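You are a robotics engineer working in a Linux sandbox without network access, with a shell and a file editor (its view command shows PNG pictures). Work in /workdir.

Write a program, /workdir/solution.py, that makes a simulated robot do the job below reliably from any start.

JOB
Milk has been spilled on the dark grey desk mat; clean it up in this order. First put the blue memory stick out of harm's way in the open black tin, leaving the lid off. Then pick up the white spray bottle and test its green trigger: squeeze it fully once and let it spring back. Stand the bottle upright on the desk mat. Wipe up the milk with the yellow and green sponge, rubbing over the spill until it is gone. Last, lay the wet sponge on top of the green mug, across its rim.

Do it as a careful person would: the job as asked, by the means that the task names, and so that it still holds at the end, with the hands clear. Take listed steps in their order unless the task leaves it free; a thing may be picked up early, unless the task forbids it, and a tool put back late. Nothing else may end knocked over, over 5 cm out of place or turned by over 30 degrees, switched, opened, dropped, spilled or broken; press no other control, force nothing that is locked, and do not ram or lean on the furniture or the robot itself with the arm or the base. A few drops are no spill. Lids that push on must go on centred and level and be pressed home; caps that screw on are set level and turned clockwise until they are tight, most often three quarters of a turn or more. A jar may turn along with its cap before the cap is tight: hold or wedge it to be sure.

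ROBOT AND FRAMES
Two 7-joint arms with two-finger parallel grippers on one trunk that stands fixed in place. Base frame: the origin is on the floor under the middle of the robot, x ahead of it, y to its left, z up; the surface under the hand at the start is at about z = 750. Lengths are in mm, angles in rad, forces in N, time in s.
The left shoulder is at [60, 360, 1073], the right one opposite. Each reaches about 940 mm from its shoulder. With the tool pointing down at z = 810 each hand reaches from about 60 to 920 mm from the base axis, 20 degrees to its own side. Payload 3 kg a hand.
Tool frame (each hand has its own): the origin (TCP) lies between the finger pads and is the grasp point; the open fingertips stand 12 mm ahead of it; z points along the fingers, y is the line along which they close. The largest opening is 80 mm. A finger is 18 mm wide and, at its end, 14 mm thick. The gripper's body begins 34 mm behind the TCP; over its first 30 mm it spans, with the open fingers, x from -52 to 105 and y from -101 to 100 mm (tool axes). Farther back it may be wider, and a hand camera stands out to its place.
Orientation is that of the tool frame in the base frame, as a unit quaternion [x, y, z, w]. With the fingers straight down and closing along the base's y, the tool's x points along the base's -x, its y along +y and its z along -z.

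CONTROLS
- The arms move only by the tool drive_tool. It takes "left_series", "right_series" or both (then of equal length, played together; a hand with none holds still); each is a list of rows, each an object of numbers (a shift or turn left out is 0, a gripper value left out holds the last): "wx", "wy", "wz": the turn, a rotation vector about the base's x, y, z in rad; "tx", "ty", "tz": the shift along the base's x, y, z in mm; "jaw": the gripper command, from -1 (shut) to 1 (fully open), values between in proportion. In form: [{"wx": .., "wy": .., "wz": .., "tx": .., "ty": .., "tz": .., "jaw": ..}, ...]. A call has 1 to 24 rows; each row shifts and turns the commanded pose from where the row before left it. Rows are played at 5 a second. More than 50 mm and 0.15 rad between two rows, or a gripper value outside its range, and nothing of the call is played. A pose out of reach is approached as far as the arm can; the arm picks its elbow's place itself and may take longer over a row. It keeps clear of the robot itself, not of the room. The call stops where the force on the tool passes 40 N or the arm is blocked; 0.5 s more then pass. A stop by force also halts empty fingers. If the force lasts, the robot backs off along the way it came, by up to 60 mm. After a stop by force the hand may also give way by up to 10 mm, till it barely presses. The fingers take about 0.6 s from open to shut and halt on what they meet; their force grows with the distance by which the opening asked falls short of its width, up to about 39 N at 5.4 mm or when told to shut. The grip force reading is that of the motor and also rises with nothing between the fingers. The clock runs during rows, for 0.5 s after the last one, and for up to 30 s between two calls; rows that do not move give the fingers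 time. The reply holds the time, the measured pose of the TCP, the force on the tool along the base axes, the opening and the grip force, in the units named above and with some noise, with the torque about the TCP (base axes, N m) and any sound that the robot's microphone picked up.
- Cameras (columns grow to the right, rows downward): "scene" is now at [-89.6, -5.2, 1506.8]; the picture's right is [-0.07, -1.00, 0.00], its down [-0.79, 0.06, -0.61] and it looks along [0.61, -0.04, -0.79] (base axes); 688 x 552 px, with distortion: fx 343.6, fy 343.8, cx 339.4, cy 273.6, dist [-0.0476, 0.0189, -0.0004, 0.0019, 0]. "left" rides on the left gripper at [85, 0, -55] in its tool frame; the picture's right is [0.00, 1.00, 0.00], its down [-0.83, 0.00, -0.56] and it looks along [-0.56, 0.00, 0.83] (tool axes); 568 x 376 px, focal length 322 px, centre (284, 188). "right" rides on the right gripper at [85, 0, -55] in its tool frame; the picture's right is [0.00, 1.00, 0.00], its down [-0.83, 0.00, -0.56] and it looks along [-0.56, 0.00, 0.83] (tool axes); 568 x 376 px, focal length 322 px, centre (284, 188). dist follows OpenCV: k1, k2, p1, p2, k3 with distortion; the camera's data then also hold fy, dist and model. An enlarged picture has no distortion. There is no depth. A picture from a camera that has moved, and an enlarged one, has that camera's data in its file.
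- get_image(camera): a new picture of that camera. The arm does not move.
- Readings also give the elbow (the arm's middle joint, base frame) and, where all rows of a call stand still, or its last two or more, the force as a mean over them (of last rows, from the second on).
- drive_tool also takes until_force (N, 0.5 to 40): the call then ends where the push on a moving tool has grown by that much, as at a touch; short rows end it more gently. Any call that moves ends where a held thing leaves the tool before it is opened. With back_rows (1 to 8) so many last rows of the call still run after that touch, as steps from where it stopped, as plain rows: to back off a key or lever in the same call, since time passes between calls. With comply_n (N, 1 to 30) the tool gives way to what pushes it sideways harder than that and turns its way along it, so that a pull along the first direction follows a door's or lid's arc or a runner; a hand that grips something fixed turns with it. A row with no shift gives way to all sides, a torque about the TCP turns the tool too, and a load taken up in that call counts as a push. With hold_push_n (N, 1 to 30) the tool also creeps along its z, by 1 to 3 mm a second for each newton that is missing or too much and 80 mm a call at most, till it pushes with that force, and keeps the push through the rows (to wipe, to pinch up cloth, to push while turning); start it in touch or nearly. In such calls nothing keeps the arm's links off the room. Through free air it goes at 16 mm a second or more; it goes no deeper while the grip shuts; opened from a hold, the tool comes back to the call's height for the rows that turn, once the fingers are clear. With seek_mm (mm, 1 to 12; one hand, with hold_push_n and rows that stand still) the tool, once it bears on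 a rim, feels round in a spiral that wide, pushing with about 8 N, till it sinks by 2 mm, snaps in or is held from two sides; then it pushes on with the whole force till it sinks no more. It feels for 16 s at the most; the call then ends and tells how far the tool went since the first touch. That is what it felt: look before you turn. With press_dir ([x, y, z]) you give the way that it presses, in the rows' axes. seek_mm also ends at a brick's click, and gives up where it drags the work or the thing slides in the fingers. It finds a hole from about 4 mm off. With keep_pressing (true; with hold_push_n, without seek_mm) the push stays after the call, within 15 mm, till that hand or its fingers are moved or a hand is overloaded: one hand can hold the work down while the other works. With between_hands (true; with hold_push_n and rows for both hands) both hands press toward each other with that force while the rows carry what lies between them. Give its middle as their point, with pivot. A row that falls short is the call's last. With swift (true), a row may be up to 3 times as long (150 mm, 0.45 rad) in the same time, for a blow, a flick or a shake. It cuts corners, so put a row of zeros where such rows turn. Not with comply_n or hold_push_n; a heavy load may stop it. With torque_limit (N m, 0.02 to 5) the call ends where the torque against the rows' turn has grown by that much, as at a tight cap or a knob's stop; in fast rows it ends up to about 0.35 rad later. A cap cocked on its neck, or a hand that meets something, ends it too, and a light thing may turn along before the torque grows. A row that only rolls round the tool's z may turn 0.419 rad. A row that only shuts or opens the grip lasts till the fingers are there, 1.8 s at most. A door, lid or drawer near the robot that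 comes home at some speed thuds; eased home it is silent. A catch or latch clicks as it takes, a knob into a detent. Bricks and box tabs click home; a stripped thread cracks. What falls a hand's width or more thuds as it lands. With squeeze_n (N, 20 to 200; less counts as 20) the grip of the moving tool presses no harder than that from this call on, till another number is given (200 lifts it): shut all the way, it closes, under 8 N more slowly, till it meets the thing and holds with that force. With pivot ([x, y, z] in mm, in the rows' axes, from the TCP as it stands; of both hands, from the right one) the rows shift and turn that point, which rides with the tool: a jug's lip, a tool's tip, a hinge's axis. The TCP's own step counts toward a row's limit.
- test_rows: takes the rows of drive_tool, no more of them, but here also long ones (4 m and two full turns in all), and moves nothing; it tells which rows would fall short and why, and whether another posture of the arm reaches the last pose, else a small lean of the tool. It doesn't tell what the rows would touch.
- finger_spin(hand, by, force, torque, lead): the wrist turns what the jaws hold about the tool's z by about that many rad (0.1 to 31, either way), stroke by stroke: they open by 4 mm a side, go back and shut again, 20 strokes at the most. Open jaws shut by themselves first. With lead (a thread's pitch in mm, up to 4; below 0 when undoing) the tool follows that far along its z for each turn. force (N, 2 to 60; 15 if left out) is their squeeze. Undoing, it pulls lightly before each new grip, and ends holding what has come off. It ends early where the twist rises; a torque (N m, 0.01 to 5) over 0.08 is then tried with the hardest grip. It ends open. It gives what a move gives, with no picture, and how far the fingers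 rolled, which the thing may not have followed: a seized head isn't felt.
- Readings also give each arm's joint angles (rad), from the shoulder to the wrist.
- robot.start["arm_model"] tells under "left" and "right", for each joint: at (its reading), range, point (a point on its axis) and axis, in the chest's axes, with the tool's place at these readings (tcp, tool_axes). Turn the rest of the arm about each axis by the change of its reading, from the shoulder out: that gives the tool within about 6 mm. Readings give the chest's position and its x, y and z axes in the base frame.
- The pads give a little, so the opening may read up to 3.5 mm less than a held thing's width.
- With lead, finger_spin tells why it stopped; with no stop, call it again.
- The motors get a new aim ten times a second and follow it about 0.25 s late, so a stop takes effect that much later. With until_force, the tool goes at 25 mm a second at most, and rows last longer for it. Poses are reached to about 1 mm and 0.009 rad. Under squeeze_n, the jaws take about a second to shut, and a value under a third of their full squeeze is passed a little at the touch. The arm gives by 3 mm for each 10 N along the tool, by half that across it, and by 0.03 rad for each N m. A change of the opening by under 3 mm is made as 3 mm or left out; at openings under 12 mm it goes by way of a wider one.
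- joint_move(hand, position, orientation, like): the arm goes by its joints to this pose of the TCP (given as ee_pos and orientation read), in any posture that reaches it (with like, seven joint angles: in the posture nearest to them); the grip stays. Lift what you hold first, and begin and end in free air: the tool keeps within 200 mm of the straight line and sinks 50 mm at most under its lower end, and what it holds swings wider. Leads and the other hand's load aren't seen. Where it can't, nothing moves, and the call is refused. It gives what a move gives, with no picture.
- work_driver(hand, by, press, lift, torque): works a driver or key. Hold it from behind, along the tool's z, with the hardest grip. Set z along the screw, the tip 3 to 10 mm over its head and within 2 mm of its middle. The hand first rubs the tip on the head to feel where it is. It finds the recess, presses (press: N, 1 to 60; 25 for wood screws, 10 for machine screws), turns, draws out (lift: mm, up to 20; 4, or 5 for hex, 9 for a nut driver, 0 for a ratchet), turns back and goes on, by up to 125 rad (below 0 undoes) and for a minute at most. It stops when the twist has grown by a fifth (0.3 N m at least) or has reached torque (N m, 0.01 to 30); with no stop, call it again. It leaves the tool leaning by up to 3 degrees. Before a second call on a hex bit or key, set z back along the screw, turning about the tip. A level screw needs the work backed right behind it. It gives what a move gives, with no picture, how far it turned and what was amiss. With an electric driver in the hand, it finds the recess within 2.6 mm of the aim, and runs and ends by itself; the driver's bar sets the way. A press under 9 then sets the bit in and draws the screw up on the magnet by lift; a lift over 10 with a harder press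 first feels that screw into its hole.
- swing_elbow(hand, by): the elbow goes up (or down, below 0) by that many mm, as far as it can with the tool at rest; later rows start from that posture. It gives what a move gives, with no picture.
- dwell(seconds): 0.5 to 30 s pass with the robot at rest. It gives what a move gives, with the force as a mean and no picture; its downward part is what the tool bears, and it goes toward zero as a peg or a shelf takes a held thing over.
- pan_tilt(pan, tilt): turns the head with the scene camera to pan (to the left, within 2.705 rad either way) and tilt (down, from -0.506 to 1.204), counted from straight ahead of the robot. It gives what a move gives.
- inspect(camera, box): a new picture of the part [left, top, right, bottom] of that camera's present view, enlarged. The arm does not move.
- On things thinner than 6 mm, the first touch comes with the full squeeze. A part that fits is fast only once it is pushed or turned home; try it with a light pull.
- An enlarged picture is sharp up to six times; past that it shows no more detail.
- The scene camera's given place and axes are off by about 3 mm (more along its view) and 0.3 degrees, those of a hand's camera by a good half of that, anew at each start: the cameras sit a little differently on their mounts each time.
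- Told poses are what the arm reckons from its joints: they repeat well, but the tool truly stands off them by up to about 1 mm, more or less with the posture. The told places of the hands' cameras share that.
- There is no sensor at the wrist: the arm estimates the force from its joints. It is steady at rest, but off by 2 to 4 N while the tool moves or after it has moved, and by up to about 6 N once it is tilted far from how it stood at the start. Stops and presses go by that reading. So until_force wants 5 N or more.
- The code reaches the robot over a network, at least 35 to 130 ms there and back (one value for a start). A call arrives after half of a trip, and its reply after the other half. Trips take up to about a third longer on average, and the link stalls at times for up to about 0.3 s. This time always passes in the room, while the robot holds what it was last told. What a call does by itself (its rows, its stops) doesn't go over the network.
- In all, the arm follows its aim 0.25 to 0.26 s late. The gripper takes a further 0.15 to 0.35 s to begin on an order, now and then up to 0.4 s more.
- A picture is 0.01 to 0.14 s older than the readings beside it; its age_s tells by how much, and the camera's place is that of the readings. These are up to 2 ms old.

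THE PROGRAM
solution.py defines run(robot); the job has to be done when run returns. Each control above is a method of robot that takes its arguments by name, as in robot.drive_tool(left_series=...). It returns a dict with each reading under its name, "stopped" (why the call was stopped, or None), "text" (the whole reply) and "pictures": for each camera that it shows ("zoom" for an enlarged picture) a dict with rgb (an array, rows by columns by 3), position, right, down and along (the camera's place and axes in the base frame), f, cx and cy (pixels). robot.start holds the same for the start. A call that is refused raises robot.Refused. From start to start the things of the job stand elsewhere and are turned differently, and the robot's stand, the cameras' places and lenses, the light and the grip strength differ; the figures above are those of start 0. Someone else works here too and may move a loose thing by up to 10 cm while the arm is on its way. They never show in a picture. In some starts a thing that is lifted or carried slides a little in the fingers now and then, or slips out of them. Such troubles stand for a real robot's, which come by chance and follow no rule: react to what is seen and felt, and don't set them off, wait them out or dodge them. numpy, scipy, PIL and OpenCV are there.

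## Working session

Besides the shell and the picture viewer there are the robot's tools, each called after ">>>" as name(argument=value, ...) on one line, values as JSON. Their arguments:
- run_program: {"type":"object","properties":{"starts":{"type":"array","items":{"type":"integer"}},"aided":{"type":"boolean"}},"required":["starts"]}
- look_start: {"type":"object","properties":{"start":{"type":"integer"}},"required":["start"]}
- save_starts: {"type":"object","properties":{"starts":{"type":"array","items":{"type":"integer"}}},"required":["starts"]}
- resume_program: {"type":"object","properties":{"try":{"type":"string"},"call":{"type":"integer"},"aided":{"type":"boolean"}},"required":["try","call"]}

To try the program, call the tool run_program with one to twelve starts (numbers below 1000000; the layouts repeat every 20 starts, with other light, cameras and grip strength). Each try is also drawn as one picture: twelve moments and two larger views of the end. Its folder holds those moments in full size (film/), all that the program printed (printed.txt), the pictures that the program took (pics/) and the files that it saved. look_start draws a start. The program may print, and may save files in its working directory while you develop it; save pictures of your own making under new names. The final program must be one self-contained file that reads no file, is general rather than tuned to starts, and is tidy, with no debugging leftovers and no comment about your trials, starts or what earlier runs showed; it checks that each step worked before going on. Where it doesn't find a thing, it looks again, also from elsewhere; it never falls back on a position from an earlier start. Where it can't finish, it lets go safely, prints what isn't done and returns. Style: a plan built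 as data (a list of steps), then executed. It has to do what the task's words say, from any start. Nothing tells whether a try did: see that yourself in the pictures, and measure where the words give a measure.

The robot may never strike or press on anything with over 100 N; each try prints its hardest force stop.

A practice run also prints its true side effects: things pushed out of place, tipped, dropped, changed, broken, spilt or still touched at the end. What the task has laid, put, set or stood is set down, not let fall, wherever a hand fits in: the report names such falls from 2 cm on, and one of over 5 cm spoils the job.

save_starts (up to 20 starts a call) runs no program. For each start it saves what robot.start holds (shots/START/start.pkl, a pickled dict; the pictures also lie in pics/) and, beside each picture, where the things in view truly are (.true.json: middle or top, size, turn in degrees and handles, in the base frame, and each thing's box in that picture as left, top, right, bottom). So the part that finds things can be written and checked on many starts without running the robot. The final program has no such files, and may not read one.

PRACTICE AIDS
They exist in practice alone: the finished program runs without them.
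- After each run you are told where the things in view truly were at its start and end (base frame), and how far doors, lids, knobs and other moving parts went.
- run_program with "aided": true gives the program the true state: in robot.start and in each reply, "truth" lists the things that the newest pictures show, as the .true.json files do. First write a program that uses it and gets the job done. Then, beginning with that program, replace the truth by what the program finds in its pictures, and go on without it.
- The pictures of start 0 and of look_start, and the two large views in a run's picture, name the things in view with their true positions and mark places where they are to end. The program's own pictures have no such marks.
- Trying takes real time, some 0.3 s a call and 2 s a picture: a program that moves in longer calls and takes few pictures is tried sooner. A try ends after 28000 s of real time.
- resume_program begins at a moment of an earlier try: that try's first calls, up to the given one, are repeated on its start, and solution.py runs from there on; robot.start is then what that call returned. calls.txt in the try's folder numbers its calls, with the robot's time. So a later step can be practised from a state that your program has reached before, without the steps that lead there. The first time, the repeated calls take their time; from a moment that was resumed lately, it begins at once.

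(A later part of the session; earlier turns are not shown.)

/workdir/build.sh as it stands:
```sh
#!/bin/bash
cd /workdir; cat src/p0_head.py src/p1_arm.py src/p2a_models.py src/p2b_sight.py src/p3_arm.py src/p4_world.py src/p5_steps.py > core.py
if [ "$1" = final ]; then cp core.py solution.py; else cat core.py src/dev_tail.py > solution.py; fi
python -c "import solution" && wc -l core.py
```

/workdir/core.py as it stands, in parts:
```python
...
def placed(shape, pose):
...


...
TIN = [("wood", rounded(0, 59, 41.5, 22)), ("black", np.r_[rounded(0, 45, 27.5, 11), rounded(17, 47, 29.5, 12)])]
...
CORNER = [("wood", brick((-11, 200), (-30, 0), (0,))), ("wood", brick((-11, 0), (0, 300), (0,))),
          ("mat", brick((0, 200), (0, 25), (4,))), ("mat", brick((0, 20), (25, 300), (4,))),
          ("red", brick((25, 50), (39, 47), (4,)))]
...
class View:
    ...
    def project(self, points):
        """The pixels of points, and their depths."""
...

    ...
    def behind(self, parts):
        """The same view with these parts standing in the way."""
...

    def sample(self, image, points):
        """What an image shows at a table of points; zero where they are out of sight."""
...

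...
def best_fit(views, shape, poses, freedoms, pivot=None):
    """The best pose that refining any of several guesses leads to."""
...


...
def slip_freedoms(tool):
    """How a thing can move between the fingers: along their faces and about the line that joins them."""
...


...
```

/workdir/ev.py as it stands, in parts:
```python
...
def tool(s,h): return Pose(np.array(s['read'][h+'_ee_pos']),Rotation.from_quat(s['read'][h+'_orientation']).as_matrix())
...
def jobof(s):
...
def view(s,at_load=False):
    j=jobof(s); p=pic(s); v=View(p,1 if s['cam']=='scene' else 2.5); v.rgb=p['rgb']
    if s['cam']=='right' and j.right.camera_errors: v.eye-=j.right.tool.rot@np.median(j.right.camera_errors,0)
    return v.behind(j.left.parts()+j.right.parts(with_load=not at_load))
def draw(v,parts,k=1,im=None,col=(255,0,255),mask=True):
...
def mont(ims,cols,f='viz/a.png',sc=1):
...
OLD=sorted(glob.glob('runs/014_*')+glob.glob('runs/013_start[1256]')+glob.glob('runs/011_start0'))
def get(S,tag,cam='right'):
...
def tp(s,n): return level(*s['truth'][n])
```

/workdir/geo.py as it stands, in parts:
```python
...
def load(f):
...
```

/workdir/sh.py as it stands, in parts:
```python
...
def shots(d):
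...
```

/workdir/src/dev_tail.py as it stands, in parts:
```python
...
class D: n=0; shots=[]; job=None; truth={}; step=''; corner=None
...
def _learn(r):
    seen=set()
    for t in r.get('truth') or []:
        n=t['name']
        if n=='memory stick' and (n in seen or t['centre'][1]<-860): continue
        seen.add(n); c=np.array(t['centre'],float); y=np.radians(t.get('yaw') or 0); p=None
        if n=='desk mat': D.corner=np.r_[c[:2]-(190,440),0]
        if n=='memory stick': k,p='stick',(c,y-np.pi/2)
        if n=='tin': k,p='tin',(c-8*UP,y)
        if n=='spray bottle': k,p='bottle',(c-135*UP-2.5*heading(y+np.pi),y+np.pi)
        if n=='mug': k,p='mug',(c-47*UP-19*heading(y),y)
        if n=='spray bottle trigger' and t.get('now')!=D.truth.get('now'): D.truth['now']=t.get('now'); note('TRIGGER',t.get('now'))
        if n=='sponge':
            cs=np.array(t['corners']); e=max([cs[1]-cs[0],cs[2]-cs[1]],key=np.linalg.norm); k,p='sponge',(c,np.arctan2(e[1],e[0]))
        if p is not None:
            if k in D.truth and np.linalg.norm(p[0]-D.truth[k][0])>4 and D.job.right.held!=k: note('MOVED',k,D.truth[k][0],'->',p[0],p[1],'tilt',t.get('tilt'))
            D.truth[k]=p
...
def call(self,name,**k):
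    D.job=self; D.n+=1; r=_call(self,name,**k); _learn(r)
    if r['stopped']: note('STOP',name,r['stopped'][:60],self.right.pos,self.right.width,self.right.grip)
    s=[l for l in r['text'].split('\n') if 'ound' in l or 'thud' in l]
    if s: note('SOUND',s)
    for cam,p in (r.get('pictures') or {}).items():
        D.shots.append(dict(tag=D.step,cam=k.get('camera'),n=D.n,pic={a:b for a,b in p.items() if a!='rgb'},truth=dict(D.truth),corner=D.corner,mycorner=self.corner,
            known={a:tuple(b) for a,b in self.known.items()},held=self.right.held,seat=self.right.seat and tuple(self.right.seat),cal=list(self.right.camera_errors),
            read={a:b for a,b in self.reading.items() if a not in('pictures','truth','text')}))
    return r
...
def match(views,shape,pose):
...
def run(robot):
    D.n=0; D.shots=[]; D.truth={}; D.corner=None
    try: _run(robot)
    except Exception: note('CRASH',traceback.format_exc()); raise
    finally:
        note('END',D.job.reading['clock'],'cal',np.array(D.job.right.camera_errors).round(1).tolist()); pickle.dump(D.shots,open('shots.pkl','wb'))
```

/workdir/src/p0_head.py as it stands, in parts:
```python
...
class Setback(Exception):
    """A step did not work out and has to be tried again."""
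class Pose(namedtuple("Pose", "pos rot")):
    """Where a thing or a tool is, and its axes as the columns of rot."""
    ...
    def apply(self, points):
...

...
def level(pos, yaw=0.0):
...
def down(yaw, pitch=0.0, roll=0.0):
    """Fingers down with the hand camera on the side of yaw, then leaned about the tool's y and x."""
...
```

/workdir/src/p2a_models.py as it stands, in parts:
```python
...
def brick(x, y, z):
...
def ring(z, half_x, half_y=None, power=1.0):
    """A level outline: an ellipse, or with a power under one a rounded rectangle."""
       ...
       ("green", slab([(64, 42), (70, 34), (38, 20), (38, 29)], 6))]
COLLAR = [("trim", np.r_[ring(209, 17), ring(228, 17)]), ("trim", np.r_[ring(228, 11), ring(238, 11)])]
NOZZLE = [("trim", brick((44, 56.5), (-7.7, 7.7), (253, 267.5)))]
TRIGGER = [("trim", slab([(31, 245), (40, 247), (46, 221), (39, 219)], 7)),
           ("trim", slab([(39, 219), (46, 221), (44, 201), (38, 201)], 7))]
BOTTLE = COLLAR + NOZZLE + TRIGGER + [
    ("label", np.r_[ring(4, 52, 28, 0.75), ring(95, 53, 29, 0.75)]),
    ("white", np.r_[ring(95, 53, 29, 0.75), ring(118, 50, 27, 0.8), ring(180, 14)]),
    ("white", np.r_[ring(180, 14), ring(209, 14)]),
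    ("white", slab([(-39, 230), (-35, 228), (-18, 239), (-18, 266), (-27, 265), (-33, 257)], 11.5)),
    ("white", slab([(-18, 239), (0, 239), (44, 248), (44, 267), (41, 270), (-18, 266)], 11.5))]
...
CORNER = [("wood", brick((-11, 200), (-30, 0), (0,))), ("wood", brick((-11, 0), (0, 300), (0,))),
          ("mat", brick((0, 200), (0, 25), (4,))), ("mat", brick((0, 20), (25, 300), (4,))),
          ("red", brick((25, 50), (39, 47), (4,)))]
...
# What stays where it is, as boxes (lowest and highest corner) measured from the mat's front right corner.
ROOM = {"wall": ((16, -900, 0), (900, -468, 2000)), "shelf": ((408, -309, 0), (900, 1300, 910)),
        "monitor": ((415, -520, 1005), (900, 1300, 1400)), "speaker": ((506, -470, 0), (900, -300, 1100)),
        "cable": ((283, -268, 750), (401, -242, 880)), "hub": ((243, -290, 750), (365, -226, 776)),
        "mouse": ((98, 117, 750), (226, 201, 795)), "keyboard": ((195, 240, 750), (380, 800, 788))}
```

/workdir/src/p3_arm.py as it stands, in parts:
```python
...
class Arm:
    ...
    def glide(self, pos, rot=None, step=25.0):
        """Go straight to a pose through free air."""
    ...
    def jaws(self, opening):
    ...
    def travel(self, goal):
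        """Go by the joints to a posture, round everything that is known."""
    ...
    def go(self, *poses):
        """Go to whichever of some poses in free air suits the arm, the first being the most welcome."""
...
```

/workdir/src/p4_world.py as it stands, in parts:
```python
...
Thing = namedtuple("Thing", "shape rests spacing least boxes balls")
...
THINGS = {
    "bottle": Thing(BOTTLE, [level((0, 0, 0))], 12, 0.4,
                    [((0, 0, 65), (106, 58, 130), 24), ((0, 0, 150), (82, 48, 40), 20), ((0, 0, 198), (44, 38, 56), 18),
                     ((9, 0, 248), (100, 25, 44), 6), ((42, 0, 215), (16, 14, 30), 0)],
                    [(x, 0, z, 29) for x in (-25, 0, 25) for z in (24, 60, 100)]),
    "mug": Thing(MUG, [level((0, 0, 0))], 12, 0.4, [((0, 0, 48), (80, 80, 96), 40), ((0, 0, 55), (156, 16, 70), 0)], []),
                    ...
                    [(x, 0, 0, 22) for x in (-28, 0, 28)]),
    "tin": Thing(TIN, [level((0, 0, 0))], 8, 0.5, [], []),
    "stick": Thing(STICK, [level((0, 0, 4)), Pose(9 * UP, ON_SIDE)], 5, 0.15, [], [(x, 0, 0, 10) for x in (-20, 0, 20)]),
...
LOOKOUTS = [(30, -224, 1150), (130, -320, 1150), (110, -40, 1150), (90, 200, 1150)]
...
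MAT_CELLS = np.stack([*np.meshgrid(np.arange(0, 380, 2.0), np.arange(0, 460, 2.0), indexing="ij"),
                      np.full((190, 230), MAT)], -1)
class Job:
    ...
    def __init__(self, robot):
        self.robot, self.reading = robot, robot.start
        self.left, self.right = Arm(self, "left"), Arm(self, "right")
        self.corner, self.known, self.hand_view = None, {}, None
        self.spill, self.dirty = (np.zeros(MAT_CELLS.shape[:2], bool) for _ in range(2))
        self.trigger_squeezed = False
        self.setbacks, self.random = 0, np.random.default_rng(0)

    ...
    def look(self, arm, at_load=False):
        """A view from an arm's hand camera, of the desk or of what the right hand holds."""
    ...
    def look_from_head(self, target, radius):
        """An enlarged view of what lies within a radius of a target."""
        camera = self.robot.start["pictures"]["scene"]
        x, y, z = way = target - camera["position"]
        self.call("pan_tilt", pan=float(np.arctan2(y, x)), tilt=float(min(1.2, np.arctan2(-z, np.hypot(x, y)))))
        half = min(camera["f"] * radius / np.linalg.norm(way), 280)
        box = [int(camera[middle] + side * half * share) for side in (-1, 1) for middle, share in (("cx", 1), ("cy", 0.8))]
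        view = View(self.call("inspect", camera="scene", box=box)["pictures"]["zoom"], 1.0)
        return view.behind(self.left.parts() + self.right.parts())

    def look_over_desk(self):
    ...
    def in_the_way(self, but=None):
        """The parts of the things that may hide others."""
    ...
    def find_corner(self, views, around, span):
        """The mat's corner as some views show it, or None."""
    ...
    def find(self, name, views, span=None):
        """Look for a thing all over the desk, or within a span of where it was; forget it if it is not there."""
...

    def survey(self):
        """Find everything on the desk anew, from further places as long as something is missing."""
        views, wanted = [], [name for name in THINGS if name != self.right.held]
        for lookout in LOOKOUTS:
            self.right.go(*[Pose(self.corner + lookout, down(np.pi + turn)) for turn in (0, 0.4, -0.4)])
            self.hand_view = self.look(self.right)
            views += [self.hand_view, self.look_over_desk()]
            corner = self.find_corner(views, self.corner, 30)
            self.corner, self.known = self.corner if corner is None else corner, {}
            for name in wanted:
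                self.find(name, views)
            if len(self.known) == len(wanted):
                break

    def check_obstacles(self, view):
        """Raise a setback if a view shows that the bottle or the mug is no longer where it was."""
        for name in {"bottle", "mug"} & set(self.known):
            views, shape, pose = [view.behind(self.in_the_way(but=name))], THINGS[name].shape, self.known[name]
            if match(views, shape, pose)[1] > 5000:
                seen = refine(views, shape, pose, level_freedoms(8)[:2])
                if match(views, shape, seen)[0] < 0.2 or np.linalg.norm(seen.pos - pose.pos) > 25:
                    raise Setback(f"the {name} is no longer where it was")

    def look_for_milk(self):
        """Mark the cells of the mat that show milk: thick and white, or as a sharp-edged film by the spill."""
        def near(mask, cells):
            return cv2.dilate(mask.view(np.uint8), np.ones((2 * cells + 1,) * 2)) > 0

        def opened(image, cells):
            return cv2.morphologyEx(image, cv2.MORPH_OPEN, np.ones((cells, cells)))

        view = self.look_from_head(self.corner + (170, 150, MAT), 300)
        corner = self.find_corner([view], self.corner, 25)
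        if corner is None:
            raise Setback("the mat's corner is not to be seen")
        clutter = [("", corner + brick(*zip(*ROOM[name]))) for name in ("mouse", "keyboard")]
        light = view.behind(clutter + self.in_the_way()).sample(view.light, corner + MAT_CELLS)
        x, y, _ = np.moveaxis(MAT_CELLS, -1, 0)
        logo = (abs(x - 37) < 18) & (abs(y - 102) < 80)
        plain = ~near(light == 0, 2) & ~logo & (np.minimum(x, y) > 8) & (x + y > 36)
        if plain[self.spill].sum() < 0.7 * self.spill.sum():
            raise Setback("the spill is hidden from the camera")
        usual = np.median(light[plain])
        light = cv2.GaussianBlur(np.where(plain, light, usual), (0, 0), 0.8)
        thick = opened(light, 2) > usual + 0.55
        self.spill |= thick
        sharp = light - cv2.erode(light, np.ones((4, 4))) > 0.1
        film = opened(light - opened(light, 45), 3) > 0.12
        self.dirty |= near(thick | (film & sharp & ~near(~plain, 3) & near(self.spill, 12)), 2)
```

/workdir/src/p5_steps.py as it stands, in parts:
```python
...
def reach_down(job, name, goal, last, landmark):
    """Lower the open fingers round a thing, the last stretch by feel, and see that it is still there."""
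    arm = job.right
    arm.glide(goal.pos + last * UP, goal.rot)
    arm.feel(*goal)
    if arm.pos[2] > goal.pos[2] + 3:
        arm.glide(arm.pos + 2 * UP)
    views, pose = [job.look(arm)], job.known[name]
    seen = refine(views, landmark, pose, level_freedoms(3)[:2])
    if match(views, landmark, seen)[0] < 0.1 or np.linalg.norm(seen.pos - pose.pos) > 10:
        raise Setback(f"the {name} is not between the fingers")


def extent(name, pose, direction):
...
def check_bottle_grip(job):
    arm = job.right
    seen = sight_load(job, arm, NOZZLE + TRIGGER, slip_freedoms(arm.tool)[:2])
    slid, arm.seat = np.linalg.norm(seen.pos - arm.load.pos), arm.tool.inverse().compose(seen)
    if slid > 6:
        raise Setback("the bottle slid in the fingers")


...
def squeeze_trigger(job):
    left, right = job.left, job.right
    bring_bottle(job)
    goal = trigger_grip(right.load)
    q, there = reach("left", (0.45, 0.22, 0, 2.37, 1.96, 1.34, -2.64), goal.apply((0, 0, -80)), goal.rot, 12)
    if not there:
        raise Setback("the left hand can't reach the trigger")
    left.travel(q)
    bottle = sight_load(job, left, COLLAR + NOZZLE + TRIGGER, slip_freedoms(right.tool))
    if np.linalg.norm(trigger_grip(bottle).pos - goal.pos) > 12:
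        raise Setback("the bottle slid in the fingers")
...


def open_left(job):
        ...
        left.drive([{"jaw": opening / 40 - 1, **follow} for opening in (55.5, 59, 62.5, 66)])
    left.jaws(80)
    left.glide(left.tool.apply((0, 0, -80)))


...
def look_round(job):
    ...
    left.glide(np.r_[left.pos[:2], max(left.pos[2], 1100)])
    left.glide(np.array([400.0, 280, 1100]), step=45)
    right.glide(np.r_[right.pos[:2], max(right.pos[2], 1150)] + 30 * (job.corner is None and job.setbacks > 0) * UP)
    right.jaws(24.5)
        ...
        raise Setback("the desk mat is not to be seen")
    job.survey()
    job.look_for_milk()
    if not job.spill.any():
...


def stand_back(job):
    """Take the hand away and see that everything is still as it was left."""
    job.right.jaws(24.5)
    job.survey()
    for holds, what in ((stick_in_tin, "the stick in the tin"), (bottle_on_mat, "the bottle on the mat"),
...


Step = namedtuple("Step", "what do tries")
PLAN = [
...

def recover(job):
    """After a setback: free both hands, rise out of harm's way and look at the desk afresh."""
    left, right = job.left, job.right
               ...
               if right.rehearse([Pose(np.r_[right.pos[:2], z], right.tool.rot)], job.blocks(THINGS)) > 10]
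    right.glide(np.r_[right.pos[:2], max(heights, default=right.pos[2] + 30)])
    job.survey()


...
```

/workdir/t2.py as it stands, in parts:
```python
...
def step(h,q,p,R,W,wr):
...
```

View /workdir/viz/a.png

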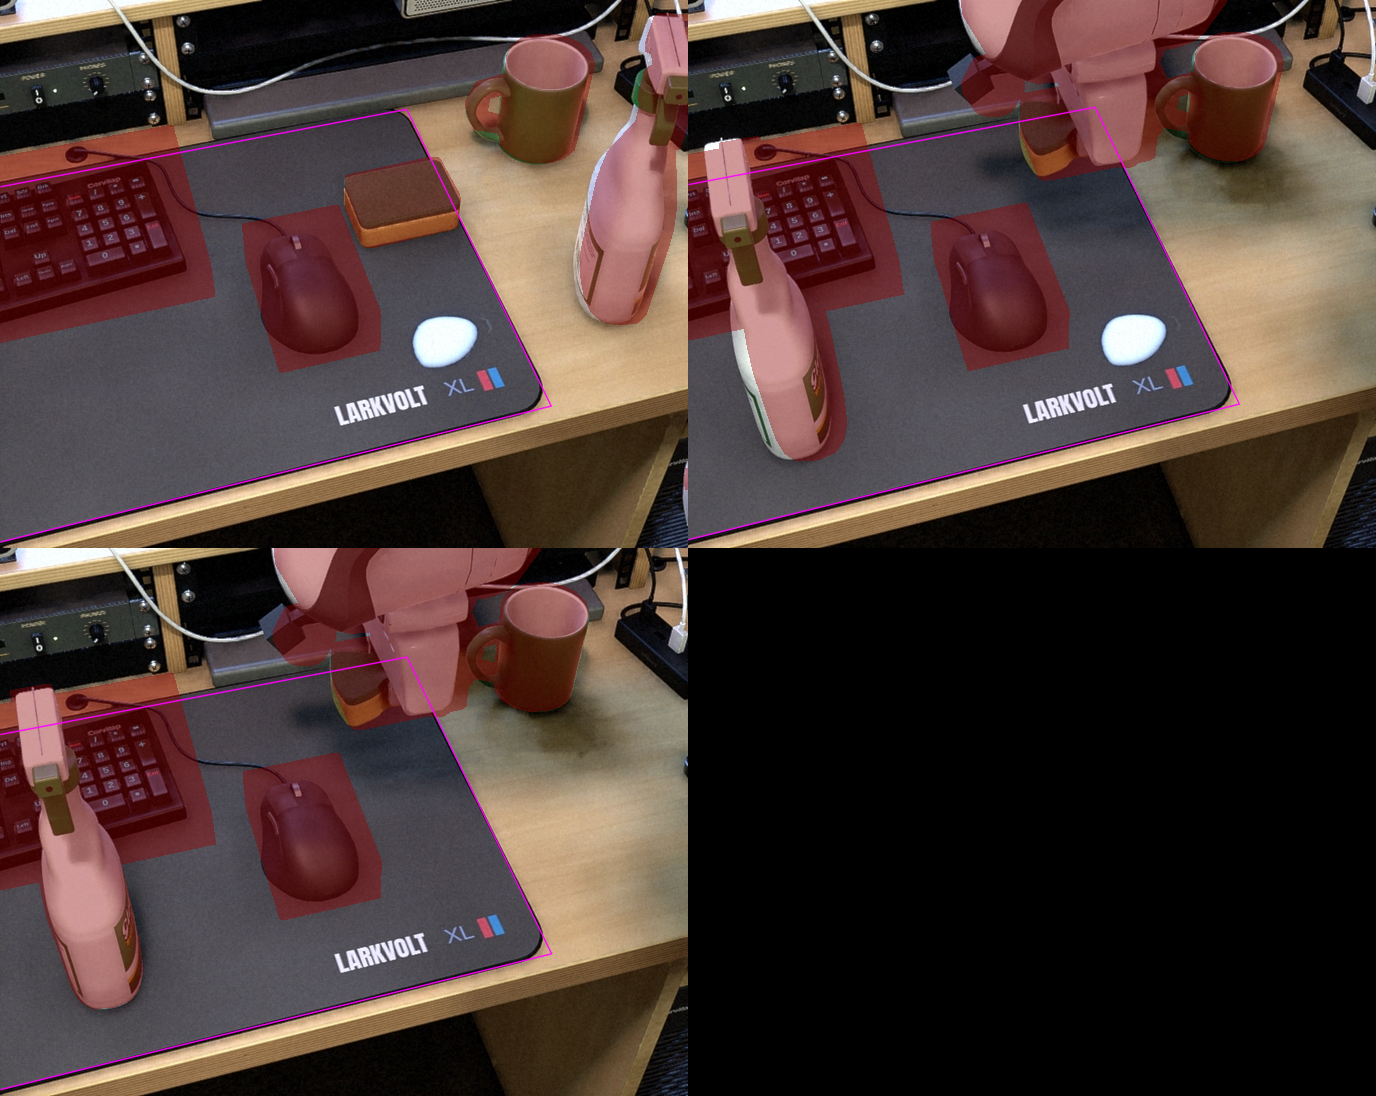

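```bash
cd /workdir && python - <<'E'
import json,glob
for f in sorted(glob.glob('shots/*/pics/000_scene.true.json'))[:20:4]:
    T=json.load(open(f)); T=T if isinstance(T,list) else T.get('things',T)
    for t in T:
        if t['name']=='desk mat': print(f,t)
E
cat > t17.py <<'E'
from ev import *
for d in OLD:
    S=shots(d)
    print(d,[ (s['tag'],s['cam']) for s in S][:8])
    break
ims=[]
for d in OLD+['runs/015_start8']:
    S=shots(d)
    for s in S[:4]:
        if s['cam']=='left' or s.get('corner') is None: continue
        v=view(s); j=jobof(s); c0=np.r_[s['corner'][:2],0]
        c=j.find_corner([v],c0,25)
        if c is not None:
            print(d,s['tag'],s['cam'],c-c0,v.eye-c0)
            if s['cam']=='right' and len(ims)<4:
                px=v.project(c0+(30,30,754))[0].astype(int)
                im=draw(v,placed(CORNER,level(c0+(0,0,750))),3,mask=False)
                ims.append(im[max(0,px[1]*3-350):px[1]*3+200,max(0,px[0]*3-350):px[0]*3+250])
mont(ims,2)
E
python t17.py
```

```text
shots/0/pics/000_scene.true.json {'name': 'desk mat', 'centre': [554.0, 64.0, 752.0], 'size': [880.0, 380.0, 4.0], 'yaw': -90.0, 'tilt': 0, 'foot_top_z': [750.0, 754.0], 'box': [123, 206, 470, 328]}
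shots/12/pics/000_scene.true.json {'name': 'desk mat', 'centre': [554.0, 114.0, 752.0], 'size': [880.0, 380.0, 4.0], 'yaw': -90.0, 'tilt': 0, 'foot_top_z': [750.0, 754.0], 'box': [116, 206, 449, 321]}
shots/16/pics/000_scene.true.json {'name': 'desk mat', 'centre': [554.0, 114.0, 752.0], 'size': [880.0, 380.0, 4.0], 'yaw': -90.0, 'tilt': 0, 'foot_top_z': [750.0, 754.0], 'box': [142, 209, 440, 312]}
shots/2/pics/000_scene.true.json {'name': 'desk mat', 'centre': [554.0, 114.0, 752.0], 'size': [880.0, 380.0, 4.0], 'yaw': -90.0, 'tilt': 0, 'foot_top_z': [750.0, 754.0], 'box': [89, 158, 463, 290]}
shots/6/pics/000_scene.true.json {'name': 'desk mat', 'centre': [504.0, 114.0, 752.0], 'size': [880.0, 380.0, 4.0], 'yaw': -90.0, 'tilt': 0, 'foot_top_z': [750.0, 754.0], 'box': [119, 277, 469, 392]}
runs/011_start0 [('first', 'scene'), ('survey', 'scene'), ('surveyzoom', 'scene'), ('survey', 'right'), ('hover_stick', 'right'), ('hover_stick', 'scene'), ('low_stick', 'right'), ('grip_stick', 'right')]
runs/011_start0 first scene [-1.3  3.1  0. ] [-457.2  332.9 1520. ]
runs/011_start0 survey scene [-1.3  3.1  0. ] [-457.2  332.9 1520. ]
runs/011_start0 surveyzoom scene [-5.1 -0.6  0. ] [-457.2  332.9 1520. ]
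runs/011_start0 survey right [-1.4 -5.5  0. ] [ -69.3 -224.8 1195.7]
runs/013_start1 first scene [1.  2.3 0. ] [-507.3  332.7 1519.8]
runs/013_start1 survey scene [0.9 2.4 0. ] [-507.4  332.7 1519.8]
runs/013_start1 surveyzoom scene [-3.2 -1.5  0. ] [-507.3  332.7 1519.8]
runs/013_start1 survey right [-0.1 -4.2  0. ] [-118.7 -225.7 1196.2]
runs/013_start2 first scene [-1.1 -0.3  0. ] [-457.3  282.7 1519.9]
runs/013_start2 survey scene [-1.  -0.4  0. ] [-457.4  282.7 1519.9]
runs/013_start2 surveyzoom scene [-6.  -3.2  0. ] [-457.3  282.7 1519.9]
runs/013_start5 first scene [-5.4 -5.3  0. ] [-507.4  282.8 1519.8]
runs/013_start5 survey scene [-4.  -6.9  0. ] [-507.4  282.8 1519.8]
runs/013_start5 surveyzoom scene [-7.3 -8.9  0. ] [-507.3  282.8 1519.8]
runs/013_start5 survey right [-0.9 -8.4  0. ] [-119.5 -274.1 1195.6]
runs/013_start6 first scene [ 3.6 -6.8  0. ] [-407.4  282.8 1519.8]
runs/013_start6 survey scene [ 3.6 -6.8  0. ] [-407.4  282.7 1519.8]
runs/013_start6 surveyzoom scene [-1.1 -9.   0. ] [-407.4  282.7 1519.8]
runs/013_start6 survey right [10.3 -3.5  0. ] [ -19.6 -273.3 1195.8]
runs/014_start10 first scene [-0.9 -3.2  0. ] [-457.4  282.7 1519.9]
runs/014_start10 survey scene [ 0.1 -2.8  0. ] [-457.3  282.6 1519.9]
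runs/014_start10 surveyzoom scene [-3.8 -5.5  0. ] [-457.3  282.5 1519.9]
runs/014_start10 survey right [-2.2 -0.7  0. ] [ -69.  -273.4 1195.3]
runs/014_start13 first scene [2.8 5.6 0. ] [-457.4  282.7 1519.8]
runs/014_start13 survey scene [3.7 7.3 0. ] [-457.4  282.6 1519.8]
runs/014_start13 surveyzoom scene [-2.6  3.9  0. ] [-457.4  282.6 1519.8]
runs/014_start13 survey right [ 1.8 -4.1  0. ] [ -69.8 -273.5 1195.4]
runs/014_start3 first scene [ 3.3 -5.3  0. ] [-557.4  282.8 1519.8]
runs/014_start3 survey scene [ 3.2 -3.7  0. ] [-557.5  282.4 1519.8]
runs/014_start3 surveyzoom scene [-0.4 -6.6  0. ] [-557.3  282.8 1519.8]
runs/014_start3 survey right [ 1.1 -3.4  0. ] [-168.1 -274.  1195.7]
runs/014_start4 first scene [2.1 0.7 0. ] [-507.4  282.7 1519.8]
runs/014_start4 survey scene [2.1 0.7 0. ] [-507.4  282.5 1519.8]
runs/014_start4 surveyzoom scene [-0.7  1.4  0. ] [-507.4  282.8 1519.8]
runs/014_start4 survey right [ 3.4 -4.7  0. ] [-119.6 -274.2 1195.4]
runs/014_start7 first scene [1.5 0.4 0. ] [-407.2  332.8 1519.9]
runs/014_start7 survey scene [ 0.9 -0.4  0. ] [-407.4  332.8 1519.9]
runs/014_start7 surveyzoom scene [-3.7 -4.6  0. ] [-407.3  332.8 1519.9]
runs/014_start7 survey right [10.1 -8.8  0. ] [ -20.  -224.1 1195.5]
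runs/014_start9 first scene [ 6.4 -4.1  0. ] [-457.4  332.7 1519.8]
runs/014_start9 survey scene [ 6.5 -3.9  0. ] [-457.4  332.8 1519.8]
runs/014_start9 surveyzoom scene [ 0.8 -6.9  0. ] [-457.4  332.7 1519.8]
runs/014_start9 survey right [ 2.6 -6.2  0. ] [ -68.2 -224.3 1196.1]
runs/015_start8 look_round scene [0.7 4.5 0. ] [-461.1  289.1 1509.3]
runs/015_start8 look_round right [-1.5 -2.3  0. ] [ -55.3 -218.5 1205.4]
runs/015_start8 look_round scene [-0.   4.9  0. ] [-457.4  284.4 1518.2]
runs/015_start8 look_round scene [-2.3  3.8  0. ] [-453.1  304.6 1511.4]
```

View /workdir/viz/a.png

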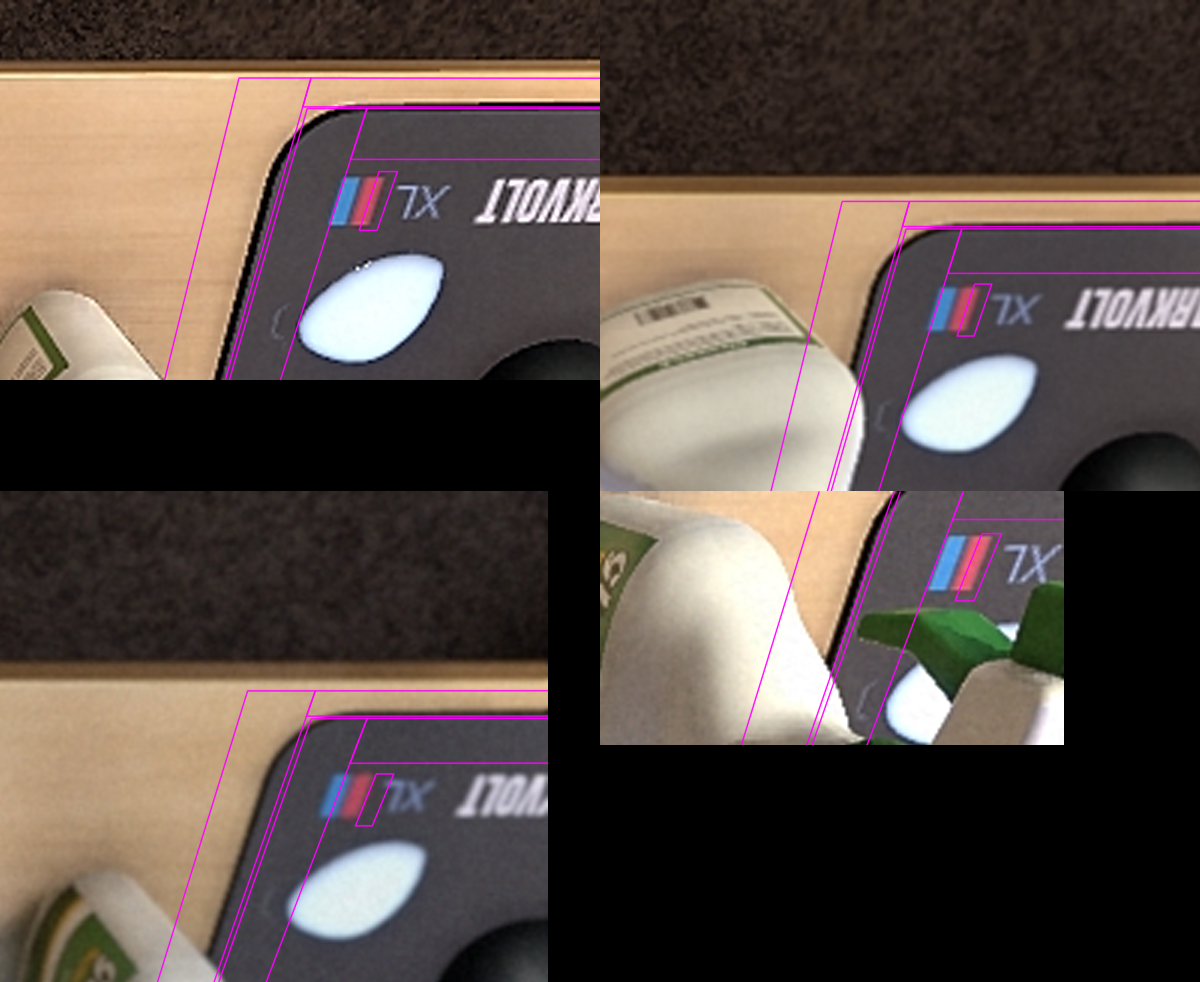

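```bash
cd /workdir && python - <<'E'
import re
def sub(f,a,b,n=1):
    s=open('src/'+f).read(); assert a in s,(f,a); open('src/'+f,'w').write(s.replace(a,b) if n==0 else s.replace(a,b,n))
f='p2a_models.py'
sub(f,'("mat", brick((0, 200), (0, 25), (4,))), ("mat", brick((0, 20), (25, 300), (4,))),','("mat", brick((0, 200), (0, 25), (0, 4))), ("mat", brick((0, 20), (25, 300), (0, 4))),')
sub(f,'''COLLAR = [("trim", np.r_[ring(209, 17), ring(228, 17)]), ("trim", np.r_[ring(228, 11), ring(238, 11)])]''',
'''NECK = [("white", np.r_[ring(180, 14), ring(209, 14)]), ("trim", np.r_[ring(209, 17), ring(228, 17)]),
        ("green", np.r_[ring(228, 11), ring(238, 11)])]''')
sub(f,'BOTTLE = COLLAR + NOZZLE','BOTTLE = NECK + NOZZLE')
sub(f,'''    ("white", np.r_[ring(180, 14), ring(209, 14)]),\n''','')
sub(f,'''ROOM = {"wall": ((16, -900, 0), (900, -468, 2000)), "shelf": ((408, -309, 0), (900, 1300, 910)),
        "monitor": ((415, -520, 1005), (900, 1300, 1400)), "speaker": ((506, -470, 0), (900, -300, 1100)),
        "cable": ((283, -268, 750), (401, -242, 880)), "hub": ((243, -290, 750), (365, -226, 776)),
        "mouse": ((98, 117, 750), (226, 201, 795)), "keyboard": ((195, 240, 750), (380, 800, 788))}''',
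'''ROOM = {"wall": ((16, -900, 0), (900, -464, 2000)), "shelf": ((408, -305, 0), (900, 1300, 910)),
        "monitor": ((415, -520, 1005), (900, 1300, 1400)), "speaker": ((506, -470, 0), (900, -296, 1100)),
        "cable": ((283, -264, 750), (401, -238, 880)), "hub": ((243, -286, 750), (365, -222, 776)),
        "mouse": ((98, 121, 750), (226, 205, 795)), "keyboard": ((195, 244, 750), (380, 800, 788))}''')
sub('p5_steps.py','COLLAR','NECK',0)
sub('dev_tail.py','(190,440)','(190,444)')
E
./build.sh && cat > t17.py <<'E'
from ev import *
R=[];H=[]
for d in OLD+['runs/015_start8']:
    S=shots(d)
    for s in S[:4]:
        if s['cam']=='left' or s.get('corner') is None or (s['cam']=='scene' and s['tag'] in('first','survey')): continue
        v=view(s); j=jobof(s); c0=np.r_[s['corner'][:2],0]-(0,4,0)
        c=j.find_corner([v],c0,25)
        if c is not None:
            (R if s['cam']=='right' else H).append(c-c0)
print(np.array(R).T,np.array(H).T,np.median(R,0),np.mean(H,0),sep='\n')
# left views
L=NECK+NOZZLE+TRIGGER
for d in OLD+['runs/015_start8']:
    S=shots(d)
    for s in S:
        if s['cam']=='left' and 'bottle' in s['truth'] and abs(tool(s,'left').rot[2,2])<.5 and s['read']['left_gripper_width']>75:
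            v=view(s,True); t=tp(s,'bottle'); r=tool(s,'right')
            f=best_fit([v],L,[t],slip_freedoms(r),r.pos)
            print(d,s['tag'],f.apply((16,0,207))-t.apply((16,0,207)),np.degrees(Rotation.from_matrix(f.rot@t.rot.T).as_rotvec()),np.array([match([v],x,f)[0] for x in (L,NECK,NOZZLE,TRIGGER)]))
E
python t17.py
```

```text
1208 core.py
[[-0.1  1.3  0.4 10.3 -1.   1.8  1.7  4.3 10.1  3.2 -1.5]
 [-0.1  0.9 -3.   2.1  4.1  1.7  2.1  1.4 -3.5 -1.8  2.7]
 [ 0.   0.   0.   0.   0.   0.   0.   0.   0.   0.   0. ]]
[[-3.5 -0.9 -3.7 -5.3  0.5 -2.3 -0.6  1.8  1.4 -2.5  2.9  2.8  1.8 -0.5]
 [ 3.9  2.7  0.5 -4.  -5.2 -0.6  7.2 -2.7  4.9  0.2 -3.5  8.9  9.5  7.8]
 [ 0.   0.   0.   0.   0.   0.   0.   0.   0.   0.   0.   0.   0.   0. ]]
[1.7 1.4 0. ]
[-0.6  2.1  0. ]
runs/015_start8 squeeze_trigger [-2.7  0.  -0.2] [-0.  -1.4  0. ] [1.1 0.9 1.4 1.8]
runs/015_start8 release_trigger [ 0.9 -0.   0. ] [ 0.   1.3 -0. ] [1.  0.8 1.1 1.6]
runs/015_start8 release_trigger [ 0.6 -0.   0.3] [ 0.   1.3 -0. ] [1.  0.8 1.1 1.6]
```

```bash
cd /workdir && cat > ed.py <<'E'
def sub(f,a,b,n=1):
    s=open('/workdir/src/'+f).read(); assert a in s,(f,a); open('/workdir/src/'+f,'w').write(s.replace(a,b) if n==0 else s.replace(a,b,n))
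def between(f,a,b,new):
    s=open('/workdir/src/'+f).read(); i=s.index(a); j=len(s) if b is None else s.index(b,i); open('/workdir/src/'+f,'w').write(s[:i]+new+s[j:])
E
python - <<'E'
from ed import *
f='p4_world.py'
sub(f,'''Thing(TIN, [level((0, 0, 0))], 8, 0.5,''','''Thing(TIN, [level((0, 0, 0))], 8, 0.57,''')
sub(f,'''        self.trigger_squeezed = False\n''','''        self.head_error = np.zeros(3)\n''')
sub(f,'''["pictures"]["zoom"], 1.0)
''','''["pictures"]["zoom"], 1.0)
        view.eye -= self.head_error
''')
between(f,'    def survey(self):','    def check_obstacles','''    def align_cameras(self, head_view):
        """Take the mat's corner from the hand camera, and correct the head camera until it agrees."""
        by_hand, by_head = (self.find_corner([view], self.corner, 30) for view in (self.hand_view, head_view))
        if by_hand is not None and by_head is not None:
            self.corner = by_hand
            self.head_error += by_head - by_hand
            head_view.eye -= by_head - by_hand

    def survey(self, names):
        """Find some things anew, from further places as long as one of them is missing."""
        views, wanted = [], [name for name in names if name != self.right.held]
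        for lookout in LOOKOUTS:
            self.right.go(*[Pose(self.corner + lookout, down(np.pi + turn)) for turn in (0, 0.4, -0.4)])
            self.hand_view = self.look(self.right)
            views += [self.hand_view, self.look_over_desk()]
            if not self.head_error.any():
                self.align_cameras(views[-1])
            self.known = {name: pose for name, pose in self.known.items() if name not in wanted}
            for name in wanted:
                self.find(name, views)
            if all(name in self.known for name in wanted):
                break

''')
sub(f,'''        light = view.behind(clutter + self.in_the_way()).sample(view.light, corner + MAT_CELLS)
''','''        light = view.behind(clutter + self.in_the_way()).sample(view.light, corner + MAT_CELLS)
''')
sub(f,'plain = ~near(light == 0, 2) &','plain = ~near(light == 0, 3) &')
sub(f,'''        thick = opened(light, 2) > usual + 0.55
        self.spill |= thick
''','''        thick = opened(light, 2) > usual + 0.55
        patches = cv2.connectedComponents(near(thick | self.spill, 10).view(np.uint8))[1]
        thick &= patches == np.bincount(patches[self.spill if self.spill.any() else thick], minlength=1).argmax()
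        self.spill |= thick
''')
f='p5_steps.py'
sub(f,'''        raise Setback(f"the {name} is not between the fingers")
''','''        raise Setback(f"the {name} is not between the fingers")
    job.known[name] = seen
''')
sub(f,'if slid > 6:','if slid > 8:')
sub(f,'''    left.travel(q)
    bottle = sight''','''    left.jaws(80)
    left.travel(q)
    bottle = sight''')
sub(f,'''    left.glide(np.array([400.0, 280, 1100]), step=45)
''','''    left.jaws(24.5)
    for y in (200, 240, 280):
        left.glide(np.array([400.0, y, 1100]), step=45)
        job.look(left)
''')
sub(f,'''    job.survey()
    job.look_for_milk()''','''    job.survey(THINGS)
    job.look_for_milk()''')
sub(f,'''    job.right.jaws(24.5)
    job.survey()''','''    job.right.jaws(24.5)
    job.survey(THINGS)''')
between(f,'Step = namedtuple','def recover','''# needs: the things that have to be found anew after a setback in the step.
Step = namedtuple("Step", "what do needs tries")
BULKY = ("bottle", "mug", "sponge")
PLAN = [
    Step("find the things and the spill", look_round, (), 4),
    Step("put the memory stick in the tin", stow_stick, THINGS, 9),
    Step("pick up the bottle and squeeze its trigger", squeeze_trigger, BULKY, 8),
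    Step("let the trigger spring back", release_trigger, BULKY, 2),
    Step("stand the bottle on the mat", stand_bottle, BULKY, 6),
    Step("wipe up the milk", wipe_milk, BULKY, 7),
    Step("lay the sponge across the mug", lay_sponge, BULKY, 7),
    Step("stand back and check the result", stand_back, (), 2),
]


''')
sub(f,'def recover(job):','def recover(job, names=()):')
sub(f,'''default=right.pos[2] + 30)])
    job.survey()''','''default=right.pos[2] + 30)])
    if names:
        job.survey(names)''')
sub(f,'''                recover(job)
            step.do''','''                recover(job, step.needs)
            step.do''')
f='dev_tail.py'
sub(f,"cal=list(self.right.camera_errors),","cal=list(self.right.camera_errors),lcal=list(self.left.camera_errors),herr=self.head_error.copy(),spill=np.packbits(self.spill),")
sub(f,"np.array(D.job.right.camera_errors).round(1).tolist());","np.array(D.job.right.camera_errors).round(1).tolist(),'left',np.array(D.job.left.camera_errors).round(1).tolist(),'head',D.job.head_error);")
E
sed -i "s/    return v.behind(j.left.parts()+j.right.parts(with_load=not at_load))/    if s['cam']=='left' and s.get('lcal'): v.eye-=j.left.tool.rot@np.median(s['lcal'],0)\n    if s['cam']=='scene': v.eye-=s.get('herr',0)\n&/" ev.py
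./build.sh
```

```text
1228 core.py
```

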